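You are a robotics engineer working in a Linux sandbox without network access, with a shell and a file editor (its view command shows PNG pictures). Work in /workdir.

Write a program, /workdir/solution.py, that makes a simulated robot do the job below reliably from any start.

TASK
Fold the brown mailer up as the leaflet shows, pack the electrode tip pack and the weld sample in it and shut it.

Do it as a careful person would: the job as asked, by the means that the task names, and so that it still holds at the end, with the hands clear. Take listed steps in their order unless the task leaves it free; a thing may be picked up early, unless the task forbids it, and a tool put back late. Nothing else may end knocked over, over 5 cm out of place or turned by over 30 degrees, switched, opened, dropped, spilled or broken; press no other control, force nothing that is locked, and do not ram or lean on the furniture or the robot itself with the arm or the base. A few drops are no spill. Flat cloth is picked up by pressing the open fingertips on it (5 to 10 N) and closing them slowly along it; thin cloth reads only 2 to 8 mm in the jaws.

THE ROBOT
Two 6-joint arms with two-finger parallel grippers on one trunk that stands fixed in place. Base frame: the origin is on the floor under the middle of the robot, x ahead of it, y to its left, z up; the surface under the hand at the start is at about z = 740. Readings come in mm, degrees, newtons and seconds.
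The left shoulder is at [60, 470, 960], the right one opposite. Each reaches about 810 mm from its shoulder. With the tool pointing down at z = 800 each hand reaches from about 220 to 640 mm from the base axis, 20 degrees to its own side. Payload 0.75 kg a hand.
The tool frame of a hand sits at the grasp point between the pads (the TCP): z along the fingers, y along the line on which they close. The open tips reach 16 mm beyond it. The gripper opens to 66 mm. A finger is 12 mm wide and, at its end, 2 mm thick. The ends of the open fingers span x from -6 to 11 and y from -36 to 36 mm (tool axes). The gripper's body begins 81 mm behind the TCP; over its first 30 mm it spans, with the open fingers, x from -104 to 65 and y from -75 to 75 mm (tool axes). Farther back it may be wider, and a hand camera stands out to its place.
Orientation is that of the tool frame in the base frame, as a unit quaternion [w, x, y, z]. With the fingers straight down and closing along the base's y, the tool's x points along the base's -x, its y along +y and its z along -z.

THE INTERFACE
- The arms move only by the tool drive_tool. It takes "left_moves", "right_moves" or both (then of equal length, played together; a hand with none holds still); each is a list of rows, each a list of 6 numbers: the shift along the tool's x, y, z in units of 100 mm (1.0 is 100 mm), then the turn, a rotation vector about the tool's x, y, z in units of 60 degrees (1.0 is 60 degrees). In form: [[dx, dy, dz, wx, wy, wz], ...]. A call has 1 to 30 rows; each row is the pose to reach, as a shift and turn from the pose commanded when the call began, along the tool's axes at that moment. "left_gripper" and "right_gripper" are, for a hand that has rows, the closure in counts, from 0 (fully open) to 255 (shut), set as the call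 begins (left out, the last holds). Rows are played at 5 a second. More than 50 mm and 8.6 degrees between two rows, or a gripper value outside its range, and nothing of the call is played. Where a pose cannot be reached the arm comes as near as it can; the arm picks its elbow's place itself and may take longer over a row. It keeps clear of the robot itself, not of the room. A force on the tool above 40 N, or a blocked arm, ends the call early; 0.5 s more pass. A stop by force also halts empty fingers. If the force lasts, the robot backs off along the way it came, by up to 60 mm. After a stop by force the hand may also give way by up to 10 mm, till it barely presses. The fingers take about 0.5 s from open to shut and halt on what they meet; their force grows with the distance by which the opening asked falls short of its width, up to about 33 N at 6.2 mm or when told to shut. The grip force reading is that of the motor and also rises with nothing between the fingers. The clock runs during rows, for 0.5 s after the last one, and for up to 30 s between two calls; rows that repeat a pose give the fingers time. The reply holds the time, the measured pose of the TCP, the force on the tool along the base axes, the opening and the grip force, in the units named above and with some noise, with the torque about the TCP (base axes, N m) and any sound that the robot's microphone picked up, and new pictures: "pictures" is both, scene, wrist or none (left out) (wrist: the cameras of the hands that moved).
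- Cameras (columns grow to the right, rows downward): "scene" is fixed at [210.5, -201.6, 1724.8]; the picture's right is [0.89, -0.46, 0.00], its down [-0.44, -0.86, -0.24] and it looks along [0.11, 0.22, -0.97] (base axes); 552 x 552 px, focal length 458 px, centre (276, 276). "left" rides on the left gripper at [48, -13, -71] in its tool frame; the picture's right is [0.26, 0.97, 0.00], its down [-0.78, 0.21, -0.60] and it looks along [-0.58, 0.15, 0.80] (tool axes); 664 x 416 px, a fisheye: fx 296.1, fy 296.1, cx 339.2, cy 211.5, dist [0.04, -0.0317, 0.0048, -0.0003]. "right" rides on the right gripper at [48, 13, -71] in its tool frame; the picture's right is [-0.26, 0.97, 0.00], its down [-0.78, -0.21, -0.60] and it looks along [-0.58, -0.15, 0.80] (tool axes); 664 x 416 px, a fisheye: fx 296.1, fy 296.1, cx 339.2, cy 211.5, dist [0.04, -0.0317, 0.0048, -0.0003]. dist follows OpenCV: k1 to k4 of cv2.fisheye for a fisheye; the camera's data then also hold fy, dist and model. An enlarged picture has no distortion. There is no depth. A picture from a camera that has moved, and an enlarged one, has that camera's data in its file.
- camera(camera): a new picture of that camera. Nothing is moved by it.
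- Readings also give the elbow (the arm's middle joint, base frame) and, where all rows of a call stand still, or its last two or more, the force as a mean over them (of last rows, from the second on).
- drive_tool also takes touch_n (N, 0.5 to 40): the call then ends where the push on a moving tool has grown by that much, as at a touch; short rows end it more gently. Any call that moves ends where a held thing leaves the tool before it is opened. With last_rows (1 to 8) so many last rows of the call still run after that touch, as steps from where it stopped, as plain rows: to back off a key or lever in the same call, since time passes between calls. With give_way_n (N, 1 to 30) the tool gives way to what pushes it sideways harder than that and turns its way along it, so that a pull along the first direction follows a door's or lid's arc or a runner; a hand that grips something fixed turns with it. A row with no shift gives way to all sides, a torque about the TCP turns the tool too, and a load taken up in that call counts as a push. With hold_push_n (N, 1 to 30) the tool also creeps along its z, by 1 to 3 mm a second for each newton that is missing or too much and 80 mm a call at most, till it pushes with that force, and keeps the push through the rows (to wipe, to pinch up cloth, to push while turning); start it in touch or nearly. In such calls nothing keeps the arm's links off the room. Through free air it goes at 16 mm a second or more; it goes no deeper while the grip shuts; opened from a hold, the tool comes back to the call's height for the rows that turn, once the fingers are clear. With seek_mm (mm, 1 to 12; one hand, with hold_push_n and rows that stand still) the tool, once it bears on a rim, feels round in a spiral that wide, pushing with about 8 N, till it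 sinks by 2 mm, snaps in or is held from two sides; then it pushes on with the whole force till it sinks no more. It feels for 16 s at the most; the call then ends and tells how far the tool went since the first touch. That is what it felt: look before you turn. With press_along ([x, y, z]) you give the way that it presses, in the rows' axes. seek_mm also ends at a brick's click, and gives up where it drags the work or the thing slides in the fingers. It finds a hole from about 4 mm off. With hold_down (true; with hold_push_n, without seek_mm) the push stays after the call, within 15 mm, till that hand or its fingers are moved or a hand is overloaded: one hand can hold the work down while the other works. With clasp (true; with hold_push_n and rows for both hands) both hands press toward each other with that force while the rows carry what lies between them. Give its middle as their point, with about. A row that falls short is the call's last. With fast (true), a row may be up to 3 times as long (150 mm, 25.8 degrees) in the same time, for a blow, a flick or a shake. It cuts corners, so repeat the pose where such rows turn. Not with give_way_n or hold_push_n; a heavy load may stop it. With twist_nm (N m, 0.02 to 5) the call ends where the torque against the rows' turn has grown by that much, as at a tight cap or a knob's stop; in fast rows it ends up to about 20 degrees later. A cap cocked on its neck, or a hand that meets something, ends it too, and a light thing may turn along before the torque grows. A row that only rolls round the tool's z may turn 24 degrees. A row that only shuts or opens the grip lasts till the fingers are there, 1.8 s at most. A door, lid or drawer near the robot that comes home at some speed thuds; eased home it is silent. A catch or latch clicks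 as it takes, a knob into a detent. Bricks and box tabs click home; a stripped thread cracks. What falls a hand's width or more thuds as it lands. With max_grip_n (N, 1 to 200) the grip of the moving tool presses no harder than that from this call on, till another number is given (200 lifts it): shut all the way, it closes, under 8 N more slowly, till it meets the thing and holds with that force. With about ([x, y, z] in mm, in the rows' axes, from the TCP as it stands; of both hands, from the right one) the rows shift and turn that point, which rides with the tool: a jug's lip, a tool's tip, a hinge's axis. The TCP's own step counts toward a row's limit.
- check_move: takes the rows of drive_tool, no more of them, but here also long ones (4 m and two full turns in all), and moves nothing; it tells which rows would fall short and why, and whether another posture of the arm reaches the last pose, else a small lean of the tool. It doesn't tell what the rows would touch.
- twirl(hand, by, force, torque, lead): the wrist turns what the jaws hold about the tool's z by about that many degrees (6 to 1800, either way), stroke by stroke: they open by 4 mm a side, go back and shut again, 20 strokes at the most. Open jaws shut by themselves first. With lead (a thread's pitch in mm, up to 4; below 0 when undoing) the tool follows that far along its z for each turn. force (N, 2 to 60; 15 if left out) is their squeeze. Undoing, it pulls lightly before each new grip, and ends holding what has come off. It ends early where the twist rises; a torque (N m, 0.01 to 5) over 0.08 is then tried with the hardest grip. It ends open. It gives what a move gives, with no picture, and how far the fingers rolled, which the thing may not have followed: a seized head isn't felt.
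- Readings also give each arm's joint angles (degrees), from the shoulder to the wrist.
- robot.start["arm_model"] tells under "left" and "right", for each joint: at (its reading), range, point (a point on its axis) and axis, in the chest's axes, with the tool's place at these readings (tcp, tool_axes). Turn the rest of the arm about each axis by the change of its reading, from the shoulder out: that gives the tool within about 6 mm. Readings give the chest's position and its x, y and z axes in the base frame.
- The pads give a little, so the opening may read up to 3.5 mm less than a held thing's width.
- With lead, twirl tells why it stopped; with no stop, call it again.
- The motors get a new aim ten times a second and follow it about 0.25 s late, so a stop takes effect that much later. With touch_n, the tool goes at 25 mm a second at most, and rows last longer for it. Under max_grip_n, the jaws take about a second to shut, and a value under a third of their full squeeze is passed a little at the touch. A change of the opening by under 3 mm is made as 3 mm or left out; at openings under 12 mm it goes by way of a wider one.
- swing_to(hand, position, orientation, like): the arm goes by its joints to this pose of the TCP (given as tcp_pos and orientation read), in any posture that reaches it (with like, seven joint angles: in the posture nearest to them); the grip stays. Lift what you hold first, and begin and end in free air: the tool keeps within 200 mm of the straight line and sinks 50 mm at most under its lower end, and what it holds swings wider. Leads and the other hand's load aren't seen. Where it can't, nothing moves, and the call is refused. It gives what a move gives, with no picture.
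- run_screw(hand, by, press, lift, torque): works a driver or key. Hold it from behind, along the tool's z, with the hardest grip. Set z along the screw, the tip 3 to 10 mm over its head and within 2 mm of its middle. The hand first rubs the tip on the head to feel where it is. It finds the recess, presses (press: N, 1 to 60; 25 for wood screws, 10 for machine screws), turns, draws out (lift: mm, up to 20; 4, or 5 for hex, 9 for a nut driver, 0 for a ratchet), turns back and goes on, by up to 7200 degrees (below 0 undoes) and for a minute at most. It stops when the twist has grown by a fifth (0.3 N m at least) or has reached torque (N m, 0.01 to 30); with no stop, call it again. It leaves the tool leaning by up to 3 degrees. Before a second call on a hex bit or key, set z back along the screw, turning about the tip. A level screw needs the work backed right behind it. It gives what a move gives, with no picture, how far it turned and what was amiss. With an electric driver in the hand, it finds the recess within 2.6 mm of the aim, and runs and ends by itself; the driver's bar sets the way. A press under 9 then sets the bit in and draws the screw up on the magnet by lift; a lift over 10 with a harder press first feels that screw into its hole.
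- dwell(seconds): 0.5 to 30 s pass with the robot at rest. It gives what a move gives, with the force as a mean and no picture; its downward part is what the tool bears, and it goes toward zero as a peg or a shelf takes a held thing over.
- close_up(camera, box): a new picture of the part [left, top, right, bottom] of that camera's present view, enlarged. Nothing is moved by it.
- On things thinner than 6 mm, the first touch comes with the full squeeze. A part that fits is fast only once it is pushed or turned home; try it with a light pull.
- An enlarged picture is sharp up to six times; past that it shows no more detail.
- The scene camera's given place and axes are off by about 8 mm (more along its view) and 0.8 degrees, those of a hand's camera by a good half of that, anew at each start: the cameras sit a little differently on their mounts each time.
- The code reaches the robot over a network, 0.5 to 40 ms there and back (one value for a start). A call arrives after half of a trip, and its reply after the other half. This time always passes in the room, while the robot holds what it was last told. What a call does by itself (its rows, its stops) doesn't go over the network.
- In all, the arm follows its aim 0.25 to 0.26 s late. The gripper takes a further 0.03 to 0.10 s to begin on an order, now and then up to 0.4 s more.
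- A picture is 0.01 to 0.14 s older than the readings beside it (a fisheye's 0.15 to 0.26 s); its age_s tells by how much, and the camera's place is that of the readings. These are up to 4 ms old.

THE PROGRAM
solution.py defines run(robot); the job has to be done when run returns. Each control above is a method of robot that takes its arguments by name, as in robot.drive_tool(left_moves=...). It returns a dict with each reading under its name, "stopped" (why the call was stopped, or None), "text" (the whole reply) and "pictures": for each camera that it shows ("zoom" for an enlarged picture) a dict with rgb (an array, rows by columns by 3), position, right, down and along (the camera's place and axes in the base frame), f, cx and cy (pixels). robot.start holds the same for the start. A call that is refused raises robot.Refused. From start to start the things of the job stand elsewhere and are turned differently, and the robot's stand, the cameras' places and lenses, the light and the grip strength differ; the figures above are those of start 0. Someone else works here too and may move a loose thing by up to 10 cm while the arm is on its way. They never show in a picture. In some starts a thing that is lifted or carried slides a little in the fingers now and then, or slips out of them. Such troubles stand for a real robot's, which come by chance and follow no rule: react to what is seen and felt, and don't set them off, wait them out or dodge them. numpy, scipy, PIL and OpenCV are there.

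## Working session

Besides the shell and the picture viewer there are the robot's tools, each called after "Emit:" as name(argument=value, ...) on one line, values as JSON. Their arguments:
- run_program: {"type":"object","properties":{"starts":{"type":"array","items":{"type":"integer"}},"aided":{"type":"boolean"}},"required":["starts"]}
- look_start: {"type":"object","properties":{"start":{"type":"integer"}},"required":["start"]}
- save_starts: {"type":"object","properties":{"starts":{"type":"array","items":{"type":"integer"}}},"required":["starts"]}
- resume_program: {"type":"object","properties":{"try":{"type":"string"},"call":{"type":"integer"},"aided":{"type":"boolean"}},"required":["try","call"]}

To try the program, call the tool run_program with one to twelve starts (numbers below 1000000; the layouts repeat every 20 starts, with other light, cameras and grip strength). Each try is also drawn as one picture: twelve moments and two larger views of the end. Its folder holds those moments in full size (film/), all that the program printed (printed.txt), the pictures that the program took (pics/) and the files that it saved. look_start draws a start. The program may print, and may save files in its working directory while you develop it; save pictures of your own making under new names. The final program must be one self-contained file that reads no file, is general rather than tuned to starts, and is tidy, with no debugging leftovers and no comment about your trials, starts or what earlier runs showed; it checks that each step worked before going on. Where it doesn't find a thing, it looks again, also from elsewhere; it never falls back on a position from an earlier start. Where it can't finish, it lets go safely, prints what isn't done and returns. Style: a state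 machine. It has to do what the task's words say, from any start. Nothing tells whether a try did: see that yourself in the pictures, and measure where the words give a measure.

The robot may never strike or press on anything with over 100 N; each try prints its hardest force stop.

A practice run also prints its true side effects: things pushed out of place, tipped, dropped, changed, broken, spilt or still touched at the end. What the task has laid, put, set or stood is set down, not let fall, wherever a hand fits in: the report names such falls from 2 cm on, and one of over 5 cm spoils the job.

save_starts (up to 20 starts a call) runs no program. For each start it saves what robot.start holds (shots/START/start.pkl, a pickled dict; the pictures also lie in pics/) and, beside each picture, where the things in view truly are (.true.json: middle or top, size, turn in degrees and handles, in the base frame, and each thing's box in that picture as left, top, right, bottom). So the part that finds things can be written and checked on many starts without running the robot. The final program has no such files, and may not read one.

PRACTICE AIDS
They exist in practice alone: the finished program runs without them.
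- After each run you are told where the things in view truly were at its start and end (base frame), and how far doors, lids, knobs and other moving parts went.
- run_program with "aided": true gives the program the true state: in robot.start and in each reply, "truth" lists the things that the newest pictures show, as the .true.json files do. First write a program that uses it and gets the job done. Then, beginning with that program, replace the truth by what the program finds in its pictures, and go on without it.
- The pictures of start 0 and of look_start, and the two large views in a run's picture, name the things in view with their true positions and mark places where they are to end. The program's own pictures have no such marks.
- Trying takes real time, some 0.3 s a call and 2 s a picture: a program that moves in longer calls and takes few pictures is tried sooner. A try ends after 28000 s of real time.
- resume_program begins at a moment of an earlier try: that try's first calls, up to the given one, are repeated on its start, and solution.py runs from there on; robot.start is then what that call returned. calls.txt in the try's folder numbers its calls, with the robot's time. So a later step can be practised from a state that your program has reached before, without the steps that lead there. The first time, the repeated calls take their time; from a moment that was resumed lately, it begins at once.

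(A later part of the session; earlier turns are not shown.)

Emit:
run_program(starts=[8], aided=true)

```text
start 8: the program ran to its end; ended at 0 s after 11 calls; force stops 0; side effects: none; picture: runs/002_start8/film.png
truly, at the start (base frame, mm): brown mailer middle [381.0, 1.0, 741.0], turned -121.0 degrees; electrode tip pack middle [359.0, -276.0, 748.0], turned -173.0 degrees; brown mailer inside top [384.0, -1.0, 743.0], turned -121.0 degrees; weld sample middle [481.0, 359.0, 748.0], turned 69.0 degrees; brown mailer left front ear middle [369.0, 125.0, 741.0], turned to -0.0 degrees (shut 90.0, open 0.0); brown mailer left wall top middle [456.0, 125.0, 741.0], turned to -0.0 degrees (shut 90.0, open 0.0); brown mailer left outer wall middle [439.0, 97.0, 741.0], turned to -0.0 degrees (shut 90.0, open 0.0); brown mailer left inner wall middle [472.0, 151.0, 741.0], turned to -0.0 degrees (shut 90.0, open 0.0); brown mailer front wall middle [316.0, 40.0, 741.0], turned to 0.0 degrees (shut 90.0, open 0.0); brown mailer right wall top middle [305.0, -123.0, 741.0], turned to -0.0 degrees (shut 90.0, open 0.0); brown mailer right outer wall middle [322.0, -96.0, 741.0], turned to -0.0 degrees (shut 90.0, open 0.0); brown mailer right inner wall middle [289.0, -150.0, 741.0], turned to -0.0 degrees (shut 90.0, open 0.0); brown mailer left back ear middle [496.0, 48.0, 741.0], turned to 0.0 degrees (shut 90.0, open 0.0); brown mailer right back ear middle [392.0, -123.0, 741.0], turned to 0.0 degrees (shut 90.0, open 0.0); brown mailer right front ear middle [266.0, -46.0, 741.0], turned to -0.0 degrees (shut 90.0, open 0.0); brown mailer right lid wing middle [460.0, -156.0, 741.0], turned to 0.0 degrees (shut 90.0, open 0.0)
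truly, at the end (base frame, mm): brown mailer middle [381.0, 1.0, 741.0], turned -121.0 degrees; electrode tip pack middle [359.0, -276.0, 748.0], turned -173.0 degrees; brown mailer inside top [384.0, -1.0, 743.0], turned -121.0 degrees; weld sample middle [481.0, 359.0, 748.0], turned 69.0 degrees; brown mailer left front ear middle [369.0, 125.0, 741.0], turned to -0.0 degrees (shut 90.0, open 0.0); brown mailer left wall top middle [456.0, 125.0, 741.0], turned to -0.0 degrees (shut 90.0, open 0.0); brown mailer left outer wall middle [439.0, 97.0, 741.0], turned to -0.0 degrees (shut 90.0, open 0.0); brown mailer left inner wall middle [472.0, 151.0, 741.0], turned to -0.0 degrees (shut 90.0, open 0.0); brown mailer front wall middle [316.0, 40.0, 741.0], turned to 0.0 degrees (shut 90.0, open 0.0); brown mailer right wall top middle [305.0, -123.0, 741.0], turned to -0.0 degrees (shut 90.0, open 0.0); brown mailer right outer wall middle [322.0, -96.0, 741.0], turned to -0.0 degrees (shut 90.0, open 0.0); brown mailer right inner wall middle [289.0, -150.0, 741.0], turned to -0.0 degrees (shut 90.0, open 0.0); brown mailer left back ear middle [496.0, 48.0, 741.0], turned to 0.0 degrees (shut 90.0, open 0.0); brown mailer right back ear middle [392.0, -123.0, 741.0], turned to 0.0 degrees (shut 90.0, open 0.0); brown mailer right front ear middle [266.0, -46.0, 741.0], turned to -0.0 degrees (shut 90.0, open 0.0); brown mailer right lid wing middle [460.0, -156.0, 741.0], turned to 0.0 degrees (shut 90.0, open 0.0)
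truly, parts that move: brown mailer left front ear turns from 90 (shut) to 0 (open) degrees: -0 at the start, -0 to -0 on the way, -0 at the end; brown mailer left wall top turns from 90 (shut) to 0 (open) degrees: -0 at the start, -0 to -0 on the way, -0 at the end; brown mailer left outer wall turns from 90 (shut) to 0 (open) degrees: -0 at the start, -0 to -0 on the way, -0 at the end; brown mailer left inner wall turns from 90 (shut) to 0 (open) degrees: -0 at the start, -0 to -0 on the way, -0 at the end; brown mailer front wall turns from 90 (shut) to 0 (open) degrees: 0 at the start, 0 to 0 on the way, 0 at the end; brown mailer right wall top turns from 90 (shut) to 0 (open) degrees: -0 at the start, -0 to -0 on the way, -0 at the end; brown mailer right outer wall turns from 90 (shut) to 0 (open) degrees: -0 at the start, -0 to -0 on the way, -0 at the end; brown mailer right inner wall turns from 90 (shut) to 0 (open) degrees: -0 at the start, -0 to -0 on the way, -0 at the end
741.0], 'handles': [[380.0, 135.0, 741.0]], 'moves': 'turns', 'axis': [0.85, -0.52, 0.0], 'pivot': [357.0, 109.0, 741.0], 'now': -0.0, 'shut_open': [90.0, 0.0]}, {'name': 'brown mailer left wall top', 'centre': [456.0, 125.0, 741.0], 'moves': 'turns', 'axis': [0.85, -0.52, 0.0], 'pivot': [454.0, 121.0, 741.0], 'now': -0.0, 'shut_open': [90.0, 0.0]}, {'name': 'brown mailer left outer wall', 'centre': [439.0, 97.0, 741.0], 'moves': 'turns', 'axis': [0.85, -0.52, 0.0], 'pivot': [424.0, 72.0, 741.0], 'now': -0.0, 'shut_open': [90.0, 0.0]}, {'name': 'brown mailer left inner wall', 'centre': [472.0, 151.0, 741.0], 'handles': [[483.0, 169.0, 741.0]], 'moves': 'turns', 'axis': [0.85, -0.52, 0.0], 'pivot': [457.0, 127.0, 741.0], 'now': -0.0, 'shut_open': [90.0, 0.0]}, {'name': 'brown mailer front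 wall', 'centre': [316.0, 40.0, 741.0], 'moves': 'turns', 'axis': [0.52, 0.85, 0.0], 'pivot': [341.0, 25.0, 741.0], 'now': 0.0, 'shut_open': [90.0, 0.0]}, {'name': 'brown mailer right wall top', 'centre': [305.0, -123.0, 741.0], 'moves': 'turns', 'axis': [-0.85, 0.52, 0.0], 'pivot': [307.0, -120.0, 741.0], 'now': -0.0, 'shut_open': [90.0, 0.0]}, {'name': 'brown mailer right outer wall', 'centre': [322.0, -96.0, 741.0], 'moves': 'turns', 'axis': [-0.85, 0.52, 0.0], 'pivot': [337.0, -71.0, 741.0], 'now': -0.0, 'shut_open': [90.0, 0.0]}, {'name': 'brown mailer right inner wall', 'centre': [289.0, -150.0, 741.0], 'handles': [[278.0, -168.0, 741.0]], 'moves': 'turns', 'axis': [-0.85, 0.52, 0.0], 'pivot': [304.0, -126.0, 741.0], 'now': -0.0, 'shut_open': [90.0, 0.0]}, {'name': 'brown mailer left back ear', 'centre': [496.0, 48.0, 741.0], 'handles': [[500.0, 62.0, 741.0]], 'moves': 'turns', 'axis': [0.85, -0.52, 0.0], 'pivot': [487.0, 29.0, 741.0], 'now': 0.0, 'shut_open': [90.0, 0.0]}, {'name': 'brown mailer right back ear', 'centre': [392.0, -123.0, 741.0], 'handles': [[381.0, -134.0, 741.0]], 'moves': 'turns', 'axis': [-0.85, 0.52, 0.0], 'pivot': [404.0, -107.0, 741.0], 'now': 0.0, 'shut_open': [90.0, 0.0]}, {'name': 'brown mailer right front ear', 'centre': [266.0, -46.0, 741.0], 'handles': [[261.0, -61.0, 741.0]], 'moves': 'turns', 'axis': [-0.85, 0.52, 0.0], 'pivot': [274.0, -28.0, 741.0], 'now': -0.0, 'shut_open': [90.0, 0.0]}, {'name': 'brown mailer right lid wing', 'centre': [460.0, -156.0, 741.0], 'handles': [[457.0, -178.0, 741.0]], 'moves': 'turns', 'axis': [-0.85, 0.52, 0.0], 'pivot': [470.0, -138.0, 741.0], 'now': 0.0, 'shut_open': [90.0, 0.0]}]
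['Refused', 'start']
```

```bash
cd /workdir; ls -R runs | head -60; cat runs/002_start8/calls.txt; head -c 2500 runs/002_start8/printed.txt
```

```text
runs:
002_start8

runs/002_start8:
calls.txt
film
film.png
pics
printed.txt
solution.py

runs/002_start8/film:
00_0s.png
01_0s.png
02_0s.png
03_0s.png
04_0s.png
05_0s.png
06_0s.png
07_0s.png
08_0s.png
09_0s.png
10_0s.png
11_0s.png

runs/002_start8/pics:
000_left.json
000_left.png
000_right.json
000_right.png
000_scene.json
000_scene.png
001_zoom.json
001_zoom.png
002_zoom.json
002_zoom.png
003_zoom.json
003_zoom.png
004_zoom.json
004_zoom.png
005_zoom.json
005_zoom.png
006_zoom.json
006_zoom.png
007_zoom.json
007_zoom.png
008_zoom.json
008_zoom.png
009_zoom.json
009_zoom.png
010_zoom.json
010_zoom.png
011_zoom.json
011_zoom.png
1 0.0 s close_up
2 0.0 s close_up
3 0.1 s close_up
4 0.1 s close_up
5 0.1 s close_up
6 0.1 s close_up
7 0.1 s close_up
8 0.1 s close_up
9 0.1 s close_up
10 0.1 s close_up
11 0.1 s close_up
2.40 times; it has an f, cx and cy of its own
{'position': array([ -23.3,  110.8, 2052.4]), 'right': array([-0.1768, -0.9842,  0.    ]), 'down': array([-0.9201,  0.1653, -0.3552]), 'along': array([ 0.3496, -0.0628, -0.9348]), 'f': 1756.5, 'cx': 206.4, 'cy': 242.4, 'age_s': 0.035, 'rgb': (552, 552, 3)}
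dict_keys(['stopped', 'text', 'time', 'left_tcp_pos', 'left_orientation', 'left_wrist_force', 'left_wrist_torque', 'left_opening', 'left_grip_force', 'left_joint angles', 'left_elbow', 'right_tcp_pos', 'right_orientation', 'right_wrist_force', 'right_wrist_torque', 'right_opening', 'right_grip_force', 'right_joint angles', 'right_elbow', 'chest position', 'chest axes', 'truth', 'pictures', 'arm_model'])
[{'name': 'brown mailer', 'centre': [381.0, 1.0, 741.0], 'size': [166.0, 93.0, 3.0], 'yaw': -121.0, 'tilt': 0, 'foot_top_z': [740.0, 743.0]}, {'name': 'electrode tip pack', 'centre': [359.0, -276.0, 748.0], 'size': [90.0, 50.0, 16.0], 'yaw': -173.0, 'tilt': 0, 'foot_top_z': [740.0, 756.0]}, {'name': 'brown mailer inside', 'top': [384.0, -1.0, 743.0], 'size': [122.0, 66.0], 'yaw': -121.0}, {'name': 'weld sample', 'centre': [481.0, 359.0, 748.0], 'size': [100.0, 48.0, 16.0], 'yaw': 69.0, 'tilt': 0, 'foot_top_z': [740.0, 756.0]}, {'name': 'brown mailer left front ear', 'centre': [369.0, 125.0, 741.0], 'handles': [[380.0, 135.0, 741.0]], 'moves': 'turns', 'axis': [0.85, -0.52, 0.0], 'pivot': [357.0, 109.0, 741.0], 'now': -0.0, 'shut_open': [90.0, 0.0]}, {'name': 'brown mailer left wall top', 'centre': [456.0, 125.0, 741.0], 'moves': 'turns', 'axis': [0.85, -0.52, 0.0], 'pivot': [454.0, 121.0, 741.0], 'now': -0.0, 'shut_open': [90.0, 0.0]}, {'name': 'brown mailer left outer wall', 'centre': [439.0, 97.0, 741.0], 'moves': 'turns', 'axis': [0.85, -0.52, 0.0], 'pivot': [424.0, 72.0, 741.0], 'now': -0.0, 'shut_open': [90.0, 0.0]}, {'name': 'brown mailer left inner wall', 'centre': [472.0, 151.0, 741.0], 'handles': [[483.0, 169.0, 741.0]], 'moves': 'turns', 'axis': [0.85, -0.52, 0.0], 'pivot': [457.0, 127.0, 741.0], 'now': -0.0, 'shut_open': [90.0, 0.0]}, {'name': 'brown mailer front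 wall', 'centre': [316.0, 40.0, 741.0], 'moves': 'turns', 'axis': [0.52, 0.85, 0.0], 'pivot': [341.0, 25.0, 741.0], 'now': 0.0, 'shut_open': [90.0, 0.0]}, {'name': 'brown mailer right wall top', 'centre': [305.0, -123.0, 741.0], 'moves': 'turns', 'axis': [-0.85, 0.52, 0.0], 'pivot': [307.0, -120.0, 741.0], 'now': -0.0, 'shut_open': [90.0, 0.0]}, {'name': 'brown mailer right outer wall', 'cen
```

```bash
cd /workdir; python3 -c "
import cv2, numpy as np
ims=[cv2.imread(f'runs/002_start8/pics/{i:03d}_zoom.png') for i in range(2,11)]
print([i.shape for i in ims])
cv2.imwrite('view/leaf.png',np.vstack([np.hstack(ims[k:k+3]) for k in (0,3,6)]))
"
```

```text
[(552, 552, 3), (552, 552, 3), (552, 552, 3), (552, 552, 3), (552, 552, 3), (552, 552, 3), (552, 552, 3), (552, 552, 3), (552, 552, 3)]
```

View /workdir/view/leaf.png

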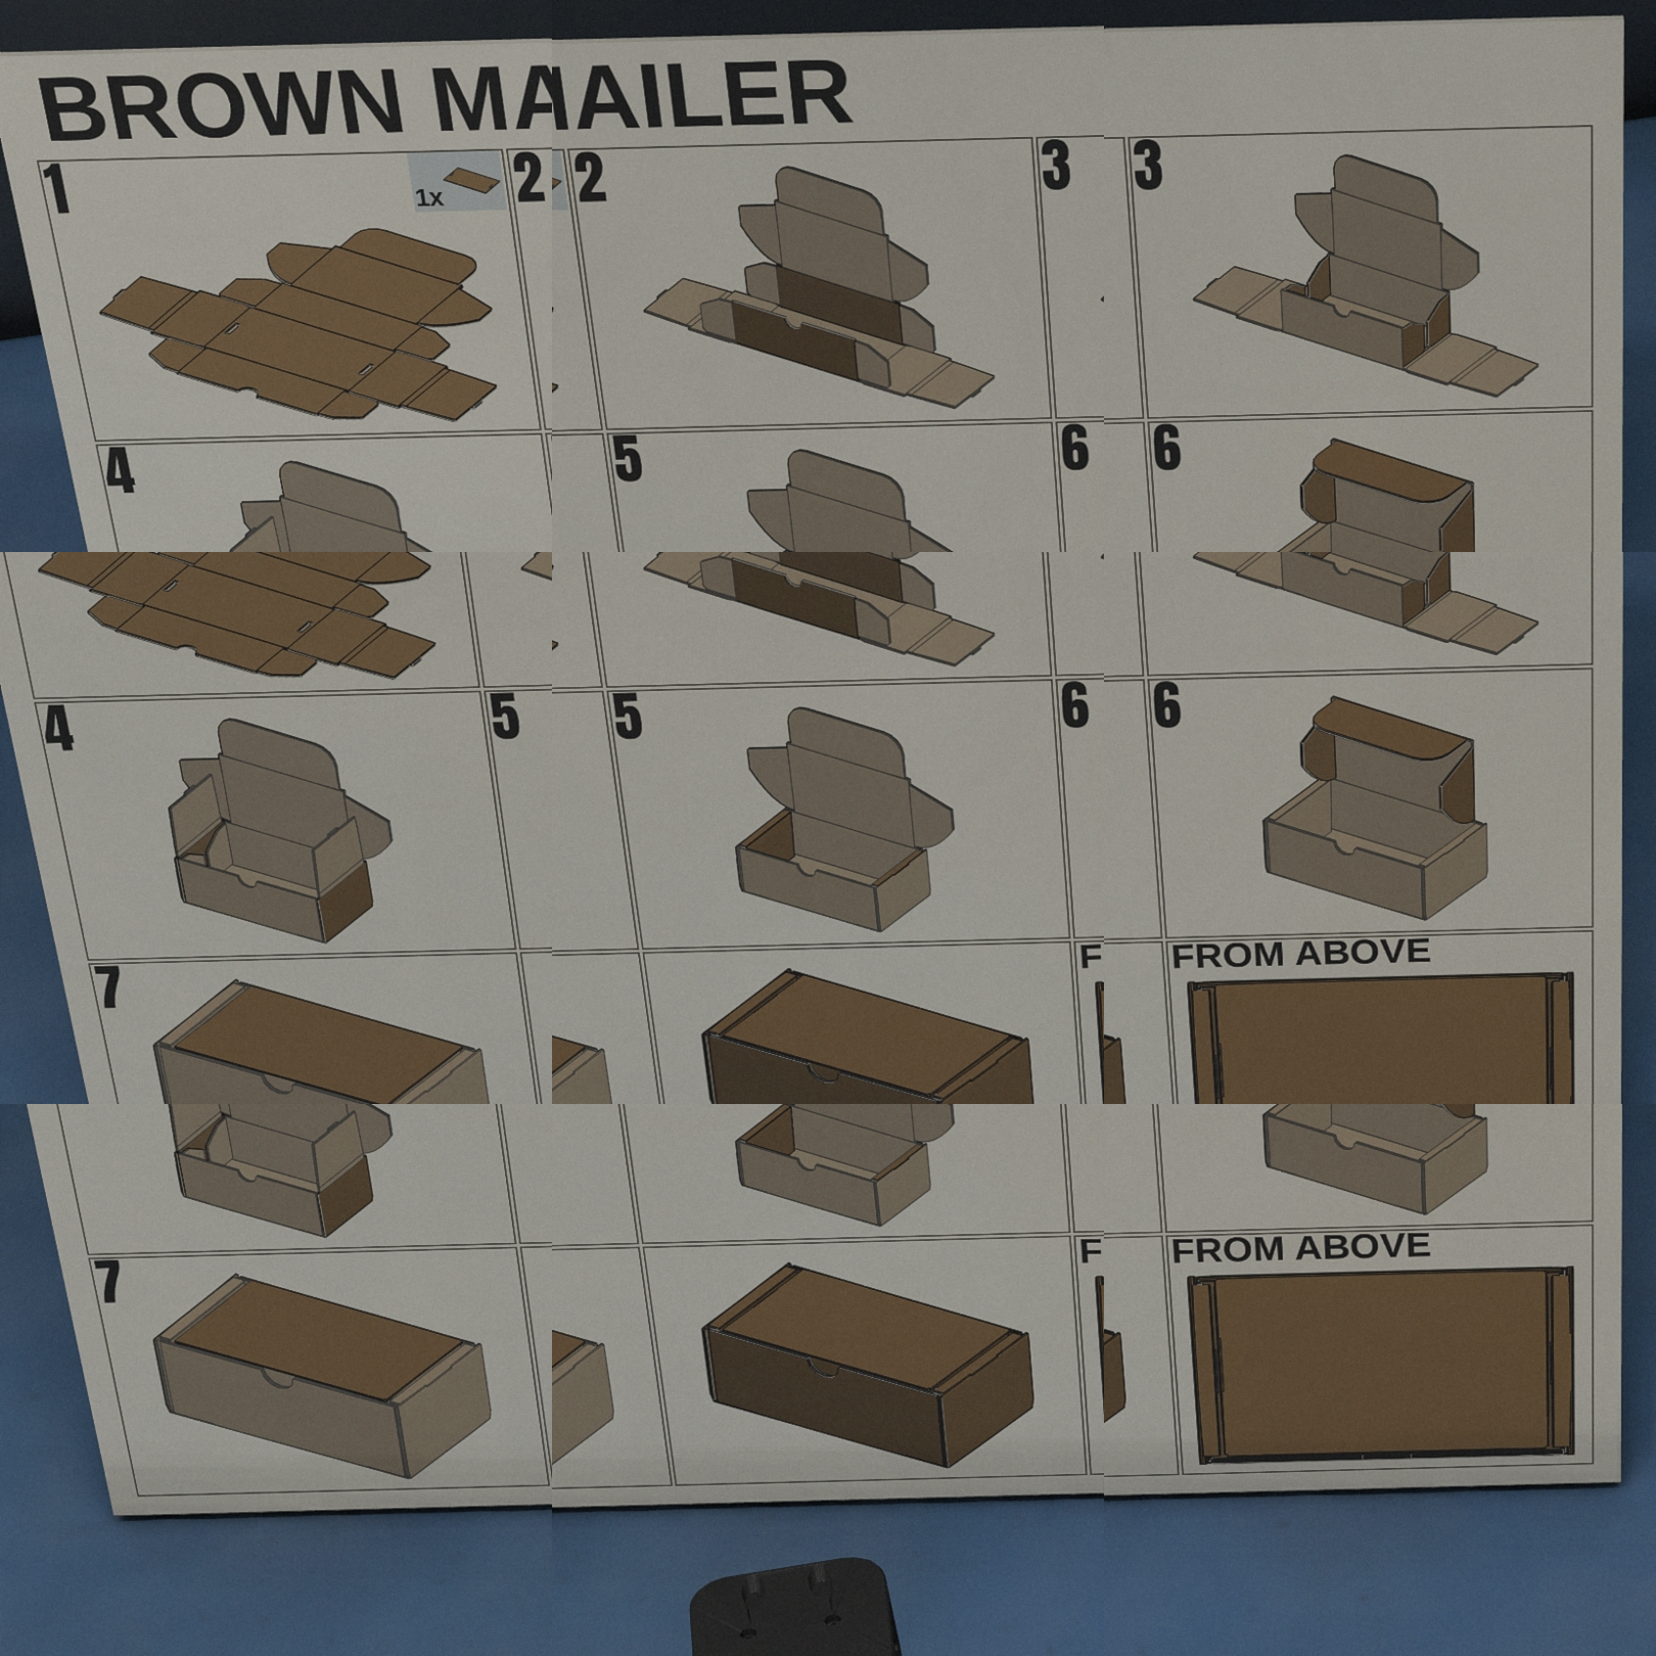

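View /workdir/runs/002_start8/pics/011_zoom.png

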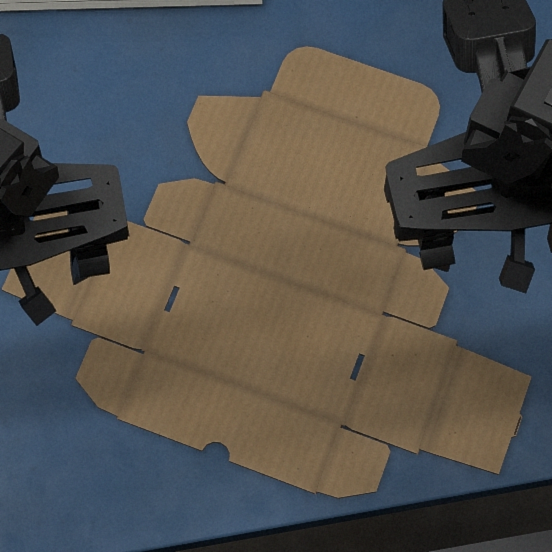

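```bash
cd /workdir; cat > solution.py <<'E'
import numpy as np, os, sys, time
def run(robot):
    print(os.getcwd(), sys.argv, os.listdir('.'), os.path.exists('/workdir/shots'), os.cpu_count())
    t=time.time()
    r=robot.close_up(camera='scene',box=[100,0,290,190]); print(time.time()-t)
    r=robot.close_up(camera='scene',box=[390,80,552,280]); print(time.time()-t)
    r=robot.check_move(left_moves=[[0,0,1,0,0,0],[0,0,5,0,0,0],[-5,0,1,0,0,0]]); print(r, time.time()-t)
    r=robot.drive_tool(left_moves=[[0,0,.2*i,0,0,0] for i in range(1,6)],left_gripper=255); print(r, time.time()-t)
    r=robot.dwell(seconds=2); print(r['text'], time.time()-t)
    r=robot.drive_tool(left_moves=[[0,0,0,0,0,.4*i] for i in range(1,4)]+[[0,0,0,0,0,1.5]]*3); print(r['text'], time.time()-t)
    r=robot.close_up(camera='scene',box=[100,60,290,250]); print(time.time()-t)
    r=robot.swing_to(hand='right',position=[400,-200,900],orientation=[0,0,1,0]); print(r['text'], time.time()-t)
    r=robot.dwell(seconds=10); print(r['text'], time.time()-t)
    r=robot.drive_tool(right_moves=[[0,0,.1*i,0,0,0] for i in range(1,20)],touch_n=5,pictures='wrist',right_gripper=255); print(r['text'], time.time()-t)
    r=robot.drive_tool(right_moves=[[0,0,0,0,0,0]]*3); print(r['text'], time.time()-t)
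    r=robot.drive_tool(right_moves=[[0,0,-.2,0,0,0]]*3); print(r['text'], time.time()-t)
    r=robot.camera(camera='right'); print(r, time.time()-t)
E
```

```text
(no output)
```

Emit:
run_program(starts=[1])

```text
start 1: the program ran to its end; ended at 27 s after 13 calls; force stops 0; side effects: none; picture: runs/003_start1/film.png
truly, at the start (base frame, mm): brown mailer middle [335.0, -42.0, 741.0], turned -93.0 degrees; electrode tip pack middle [312.0, -290.0, 748.0], turned -22.0 degrees; brown mailer inside top [339.0, -42.0, 743.0], turned -93.0 degrees; weld sample middle [484.0, 195.0, 748.0], turned 118.0 degrees; brown mailer right back ear middle [404.0, -145.0, 741.0], turned to 0.0 degrees (shut 90.0, open 0.0); brown mailer right inner wall middle [327.0, -218.0, 741.0], turned to -0.0 degrees (shut 90.0, open 0.0); brown mailer right wall top middle [328.0, -187.0, 741.0], turned to -0.0 degrees (shut 90.0, open 0.0); brown mailer right lid wing middle [480.0, -142.0, 741.0], turned to 0.0 degrees (shut 90.0, open 0.0); brown mailer right outer wall middle [330.0, -154.0, 741.0], turned to -0.0 degrees (shut 90.0, open 0.0); brown mailer back wall middle [411.0, -45.0, 741.0], turned to -0.0 degrees (shut 90.0, open 0.0); brown mailer lid middle [484.0, -49.0, 741.0], turned to -0.0 degrees (shut 90.0, open 0.0); brown mailer right front ear middle [257.0, -138.0, 741.0], turned to -0.0 degrees (shut 90.0, open 0.0); brown mailer tuck flap middle [554.0, -52.0, 741.0], turned to -0.0 degrees (shut 90.0, open 0.0); brown mailer left front ear middle [266.0, 61.0, 741.0], turned to -0.0 degrees (shut 90.0, open 0.0); brown mailer left outer wall middle [340.0, 71.0, 741.0], turned to -0.0 degrees (shut 90.0, open 0.0); brown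 mailer left wall top middle [342.0, 103.0, 741.0], turned to -0.0 degrees (shut 90.0, open 0.0)
truly, at the end (base frame, mm): brown mailer middle [335.0, -42.0, 741.0], turned -93.0 degrees; electrode tip pack middle [312.0, -290.0, 748.0], turned -22.0 degrees; brown mailer inside top [339.0, -42.0, 743.0], turned -93.0 degrees; weld sample middle [484.0, 195.0, 748.0], turned 118.0 degrees; brown mailer right back ear middle [404.0, -145.0, 741.0], turned to 0.0 degrees (shut 90.0, open 0.0); brown mailer right inner wall middle [327.0, -218.0, 741.0], turned to -0.0 degrees (shut 90.0, open 0.0); brown mailer right wall top middle [328.0, -187.0, 741.0], turned to -0.0 degrees (shut 90.0, open 0.0); brown mailer right outer wall middle [330.0, -154.0, 741.0], turned to -0.0 degrees (shut 90.0, open 0.0); brown mailer right lid wing middle [480.0, -142.0, 741.0], turned to 0.0 degrees (shut 90.0, open 0.0); brown mailer right front ear middle [257.0, -138.0, 741.0], turned to -0.0 degrees (shut 90.0, open 0.0); brown mailer back wall middle [411.0, -45.0, 741.0], turned to -0.0 degrees (shut 90.0, open 0.0); brown mailer lid middle [484.0, -49.0, 741.0], turned to -0.0 degrees (shut 90.0, open 0.0); brown mailer front wall middle [260.0, -38.0, 741.0], turned to 0.0 degrees (shut 90.0, open 0.0); brown mailer tuck flap middle [554.0, -52.0, 741.0], turned to -0.0 degrees (shut 90.0, open 0.0); brown mailer left front ear middle [266.0, 61.0, 741.0], turned to -0.0 degrees (shut 90.0, open 0.0); brown mailer left outer wall middle [340.0, 71.0, 741.0], turned to -0.0 degrees (shut 90.0, open 0.0)
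truly, parts that move: brown mailer right back ear turns from 90 (shut) to 0 (open) degrees: 0 at the start, 0 to 0 on the way, 0 at the end; brown mailer right inner wall turns from 90 (shut) to 0 (open) degrees: -0 at the start, -0 to -0 on the way, -0 at the end; brown mailer right wall top turns from 90 (shut) to 0 (open) degrees: -0 at the start, -0 to -0 on the way, -0 at the end; brown mailer right lid wing turns from 90 (shut) to 0 (open) degrees: 0 at the start, 0 to 0 on the way, 0 at the end; brown mailer right outer wall turns from 90 (shut) to 0 (open) degrees: -0 at the start, -0 to -0 on the way, -0 at the end; brown mailer back wall turns from 90 (shut) to 0 (open) degrees: -0 at the start, -0 to -0 on the way, -0 at the end; brown mailer lid turns from 90 (shut) to 0 (open) degrees: -0 at the start, -0 to -0 on the way, -0 at the end; brown mailer right front ear turns from 90 (shut) to 0 (open) degrees: -0 at the start, -0 to -0 on the way, -0 at the end
force: [-1.97, -1.65, -0.49]
right_wrist_torque: [0.19, -0.2, -0.01]
right_opening: 0.0
right_grip_force: 21.7
right_joint angles: [38.4, 35.7, 0.0, 99.5, -0.2, 45.4, 38.4]
right_elbow: [235.1, -330.9, 1168.9]
right joints allow a turn about the tool's z of: [130.0, -210.0]
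chest position: [-0.0, -0.1, 960.0]
chest axes: [[1.0, 0.0, 0.0], [0.0, 1.0, 0.0], [0.0, 0.0, 1.0]] 23.56267261505127
time: 26.6
left_tcp_pos: [280.1, 75.9, 965.3]
left_orientation: [-0.006, 0.705, 0.709, 0.004]
left_wrist_force: [2.2, -2.7, 1.6]
left_mean force: [1.42, -2.31, 1.58]
left_wrist_torque: [0.19, 0.16, -0.02]
left_opening: 0.0
left_grip_force: 21.6
left_joint angles: [60.9, 20.2, 0.0, 80.6, -0.3, 80.0, -28.8]
left_elbow: [136.9, 331.0, 1221.1]
right_tcp_pos: [395.1, -204.8, 764.8]
right_orientation: [-0.014, -0.001, 1.0, -0.012]
right_wrist_force: [1.8, 0.8, -6.8]
right_mean force: [0.87, -0.15, -6.71]
right_wrist_torque: [0.18, -0.2, 0.01]
right_opening: 0.0
right_grip_force: 21.9
right_joint angles: [38.4, 34.6, 0.0, 99.5, -0.2, 48.1, 38.4]
right_elbow: [232.1, -334.0, 1173.0]
right joints allow a turn about the tool's z of: [130.0, -210.0]
chest position: [-0.0, -0.1, 960.0]
chest axes: [[1.0, 0.0, 0.0], [0.0, 1.0, 0.0], [0.0, 0.0, 1.0]] 24.865916967391968
{'stopped': None, 'text': 'taken', 'taken': '', 'pictures': {'right': {'position': array([ 348.7, -190. ,  837.3]), 'right': array([ 0.2539,  0.9667, -0.0318]), 'down': array([ 0.7927, -0.1891,  0.5796]), 'along': array([ 0.5543, -0.1724, -0.8143]), 'f': 296.1, 'cx': 339.2, 'cy': 211.5, 'fy': 296.1, 'dist': array([ 0.04  , -0.0317,  0.0048, -0.0003]), 'model': 'fisheye', 'age_s': 0.244, 'rgb': array([[[1, 0, 0],
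        [0, 0, 0],
        [0, 0, 0],
        ...,
        [2, 2, 1],
        [0, 1, 0],
        [0, 0, 0]],

       [[0, 0, 0],
        [0, 0, 0],
        [0, 1, 0],
        ...,
        [3, 2, 2],
        [0, 1, 0],
        [0, 0, 0]],

       [[0, 0, 0],
        [2, 1, 2],
        [2, 2, 3],
        ...,
        [2, 2, 2],
        [0, 2, 1],
        [1, 1, 1]],

       ...,

       [[0, 0, 0],
        [0, 0, 0],
        [1, 0, 0],
        ...,
        [0, 0, 0],
        [0, 0, 0],
        [1, 2, 4]],

       [[1, 0, 0],
        [0, 0, 0],
        [0, 0, 0],
        ...,
        [0, 0, 0],
        [0, 0, 0],
        [0, 0, 1]],

       [[2, 0, 0],
        [0, 1, 0],
        [2, 3, 2],
        ...,
        [1, 2, 2],
        [1, 2, 2],
        [0, 0, 0]]], shape=(416, 664, 3), dtype=uint8)}}} 26.12452459335327
```

```bash
cd /workdir; cat runs/003_start1/calls.txt; grep -v -E "^\s*(\[|\.\.\.|$)" runs/003_start1/printed.txt | grep -v -E "chest|elbow" | cut -c1-700 | head -190; ls runs/003_start1/pics
```

```text
1 0.1 s close_up
2 0.1 s close_up
3 0.1 s check_move
4 1.7 s drive_tool
5 4.2 s dwell
6 6.0 s drive_tool
7 6.0 s close_up
8 7.0 s swing_to
9 17.6 s dwell
10 24.3 s drive_tool
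11 25.5 s drive_tool
12 26.6 s drive_tool
13 26.7 s camera
1.1277987957000732
1.7493071556091309
{'stopped': None, 'text': 'left hand would fall short: row 3 (row 3: joint 2 at its end (1 is at the shoulder); short by 344.0 mm and 0.0 degrees; no clear posture reaches the last pose from here)', 'left hand would fall short': 'row 3 (row 3: joint 2 at its end (1 is at the shoulder); short by 344.0 mm and 0.0 degrees; no clear posture reaches the last pose from here)', 'pictures': {}} 2.157526731491089
time: 4.2
left_tcp_pos: [280.5, 75.3, 968.0]
left_orientation: [-0.001, 0.001, 1.0, 0.004]
left_wrist_force: [0.8, 0.2, 2.7]
left_mean force: [1.82, -2.08, 3.63]
left_wrist_torque: [0.15, 0.16, -0.06]
left_opening: 0.0
left_grip_force: 21.6
left_joint angles: [60.9, 20.0, 0.0, 80.3, -0.1, 80.1, 60.7]
right_tcp_pos: [418.0, -212.9, 970.8]
right_orientation: [-0.004, 0.0, 1.0, -0.004]
right_wrist_force: [4.4, 2.7, 1.3]
right_mean force: [4.4, 3.15, 2.25]
right_wrist_torque: [-0.12, 0.18, -0.01]
right_opening: 65.9
right_grip_force: 0.0
right_joint angles: [35.7, 17.8, 0.0, 83.1, -0.1, 79.8, 35.6]
time: 6.0
left_tcp_pos: [280.3, 75.1, 966.7]
left_orientation: [-0.003, 0.705, 0.71, 0.002]
left_wrist_force: [-0.6, 1.5, 0.3]
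left_mean force: [-0.49, 1.09, 0.29]
left_wrist_torque: [-0.28, -0.06, 0.06]
left_opening: 0.0
left_grip_force: 22.2
left_joint angles: [60.9, 20.0, 0.0, 80.5, -0.1, 79.9, -28.8]
right_tcp_pos: [417.9, -213.4, 970.9]
right_orientation: [-0.004, 0.0, 1.0, -0.004]
right_wrist_force: [3.6, 2.7, 1.2]
right_mean force: [3.72, 2.44, 1.61]
right_wrist_torque: [-0.07, 0.13, 0.0]
right_opening: 65.9
right_grip_force: 0.1
right_joint angles: [35.7, 17.8, 0.0, 83.1, -0.1, 79.8, 35.6]
left joints allow a turn about the tool's z of: [140.0, -200.0]
7.609354496002197
time: 7.0
left_tcp_pos: [280.2, 75.2, 966.6]
left_orientation: [-0.003, 0.705, 0.71, 0.002]
left_wrist_force: [-1.6, 1.1, 1.1]
left_wrist_torque: [-0.25, -0.07, 0.04]
left_opening: 0.0
left_grip_force: 21.5
left_joint angles: [60.9, 20.0, 0.0, 80.5, -0.1, 79.9, -28.8]
right_tcp_pos: [400.9, -201.2, 899.9]
right_orientation: [-0.002, 0.0, 1.0, -0.003]
right_wrist_force: [2.9, 1.2, 4.3]
right_wrist_torque: [-0.17, 0.17, 0.0]
right_opening: 65.9
right_grip_force: 0.1
right_joint angles: [38.3, 20.5, 0.0, 93.3, -0.1, 66.6, 38.3]
time: 17.6
left_tcp_pos: [280.1, 75.6, 965.7]
left_orientation: [-0.005, 0.705, 0.709, 0.003]
left_wrist_force: [-1.0, 1.5, 0.2]
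left_mean force: [-0.86, 1.56, 0.14]
left_wrist_torque: [-0.1, -0.03, 0.03]
left_opening: 0.0
left_grip_force: 21.5
left_joint angles: [60.9, 20.1, 0.0, 80.6, -0.2, 80.0, -28.8]
right_tcp_pos: [399.3, -201.5, 896.5]
right_orientation: [-0.003, 0.0, 1.0, -0.004]
right_wrist_force: [0.3, 0.1, 2.9]
right_mean force: [1.3, 0.33, 3.85]
right_wrist_torque: [-0.1, 0.17, 0.04]
right_opening: 65.9
right_grip_force: 0.0
right_joint angles: [38.4, 20.6, 0.0, 93.7, -0.1, 66.4, 38.4]
time: 24.3
left_tcp_pos: [279.7, 76.1, 965.5]
left_orientation: [-0.007, 0.705, 0.709, 0.003]
left_wrist_force: [-1.9, 2.6, -0.2]
left_wrist_torque: [0.06, 0.08, 0.0]
left_opening: 0.0
left_grip_force: 21.8
left_joint angles: [60.9, 20.2, 0.0, 80.6, -0.2, 80.2, -28.8]
right_tcp_pos: [399.3, -201.3, 755.9]
right_orientation: [-0.002, -0.001, 1.0, -0.003]
right_wrist_force: [-1.7, -1.0, 0.2]
right_wrist_torque: [0.22, -0.28, 0.08]
right_opening: 0.0
right_grip_force: 22.0
right_joint angles: [38.4, 35.7, 0.0, 99.5, -0.2, 45.3, 38.4]
right joints allow a turn about the tool's z of: [130.0, -210.0]
stopped in row 16 (right hand): the force on the tool changed by as much as was asked; the commanded pose now lies on the row's line, as far along as the tool got 22.497931241989136
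time: 25.5
left_tcp_pos: [280.1, 75.9, 965.4]
left_orientation: [-0.006, 0.705, 0.709, 0.004]
left_wrist_force: [2.3, -2.2, 1.0]
left_mean force: [1.7, -2.45, 1.6]
left_wrist_torque: [0.18, 0.19, -0.01]
left_opening: 0.0
left_grip_force: 22.1
left_joint angles: [60.9, 20.2, 0.0, 80.6, -0.3, 80.1, -28.8]
right_tcp_pos: [399.2, -201.3, 756.0]
right_orientation: [-0.002, -0.001, 1.0, -0.003]
right_wrist_force: [-1.0, -0.9, -0.7]
right_mean force: [-1.97, -1.65, -0.49]
right_wrist_torque: [0.19, -0.2, -0.01]
right_opening: 0.0
right_grip_force: 21.7
right_joint angles: [38.4, 35.7, 0.0, 99.5, -0.2, 45.4, 38.4]
right joints allow a turn about the tool's z of: [130.0, -210.0]
time: 26.6
left_tcp_pos: [280.1, 75.9, 965.3]
left_orientation: [-0.006, 0.705, 0.709, 0.004]
left_wrist_force: [2.2, -2.7, 1.6]
left_mean force: [1.42, -2.31, 1.58]
left_wrist_torque: [0.19, 0.16, -0.02]
left_opening: 0.0
left_grip_force: 21.6
left_joint angles: [60.9, 20.2, 0.0, 80.6, -0.3, 80.0, -28.8]
right_tcp_pos: [395.1, -204.8, 764.8]
right_orientation: [-0.014, -0.001, 1.0, -0.012]
right_wrist_force: [1.8, 0.8, -6.8]
right_mean force: [0.87, -0.15, -6.71]
right_wrist_torque: [0.18, -0.2, 0.01]
right_opening: 0.0
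right_grip_force: 21.9
right_joint angles: [38.4, 34.6, 0.0, 99.5, -0.2, 48.1, 38.4]
right joints allow a turn about the tool's z of: [130.0, -210.0]
{'stopped': None, 'text': 'taken', 'taken': '', 'pictures': {'right': {'position': array([ 348.7, -190. ,  837.3]), 'right': array([ 0.2539,  0.9667, -0.0318]), 'down': array([ 0.7927, -0.1891,  0.5796]), 'along': array([ 0.5543, -0.1724, -0.8143]), 'f': 296.1, 'cx': 339.2, 'cy': 211.5, 'fy': 296.1, 'dist': array([ 0.04  , -0.0317,  0.0048, -0.0003]), 'model': 'fisheye', 'age_s': 0.244, 'rgb': array([[[1, 0, 0],
000_left.json
000_left.png
000_right.json
000_right.png
000_scene.json
000_scene.png
001_zoom.json
001_zoom.png
002_zoom.json
002_zoom.png
008_zoom.json
008_zoom.png
012_right.json
012_right.png
016_right.json
016_right.png
```

```bash
cd /workdir; python3 -c "
import cv2, numpy as np
ims=[cv2.imread(f'runs/003_start1/pics/{i:03d}_zoom.png') for i in (1,2,8)]
im=np.hstack(ims)
im=(255*(im/255.)**0.5).astype(np.uint8)
b=np.hstack([cv2.imread('runs/003_start1/pics/000_right.png'),cv2.imread('runs/003_start1/pics/016_right.png')])
b=(255*(b/255.)**0.6).astype(np.uint8)
b=cv2.resize(b,(im.shape[1],int(b.shape[0]*im.shape[1]/b.shape[1])))
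cv2.imwrite('view/a.png',np.vstack([im,b]))
"
```

```text
(no output)
```

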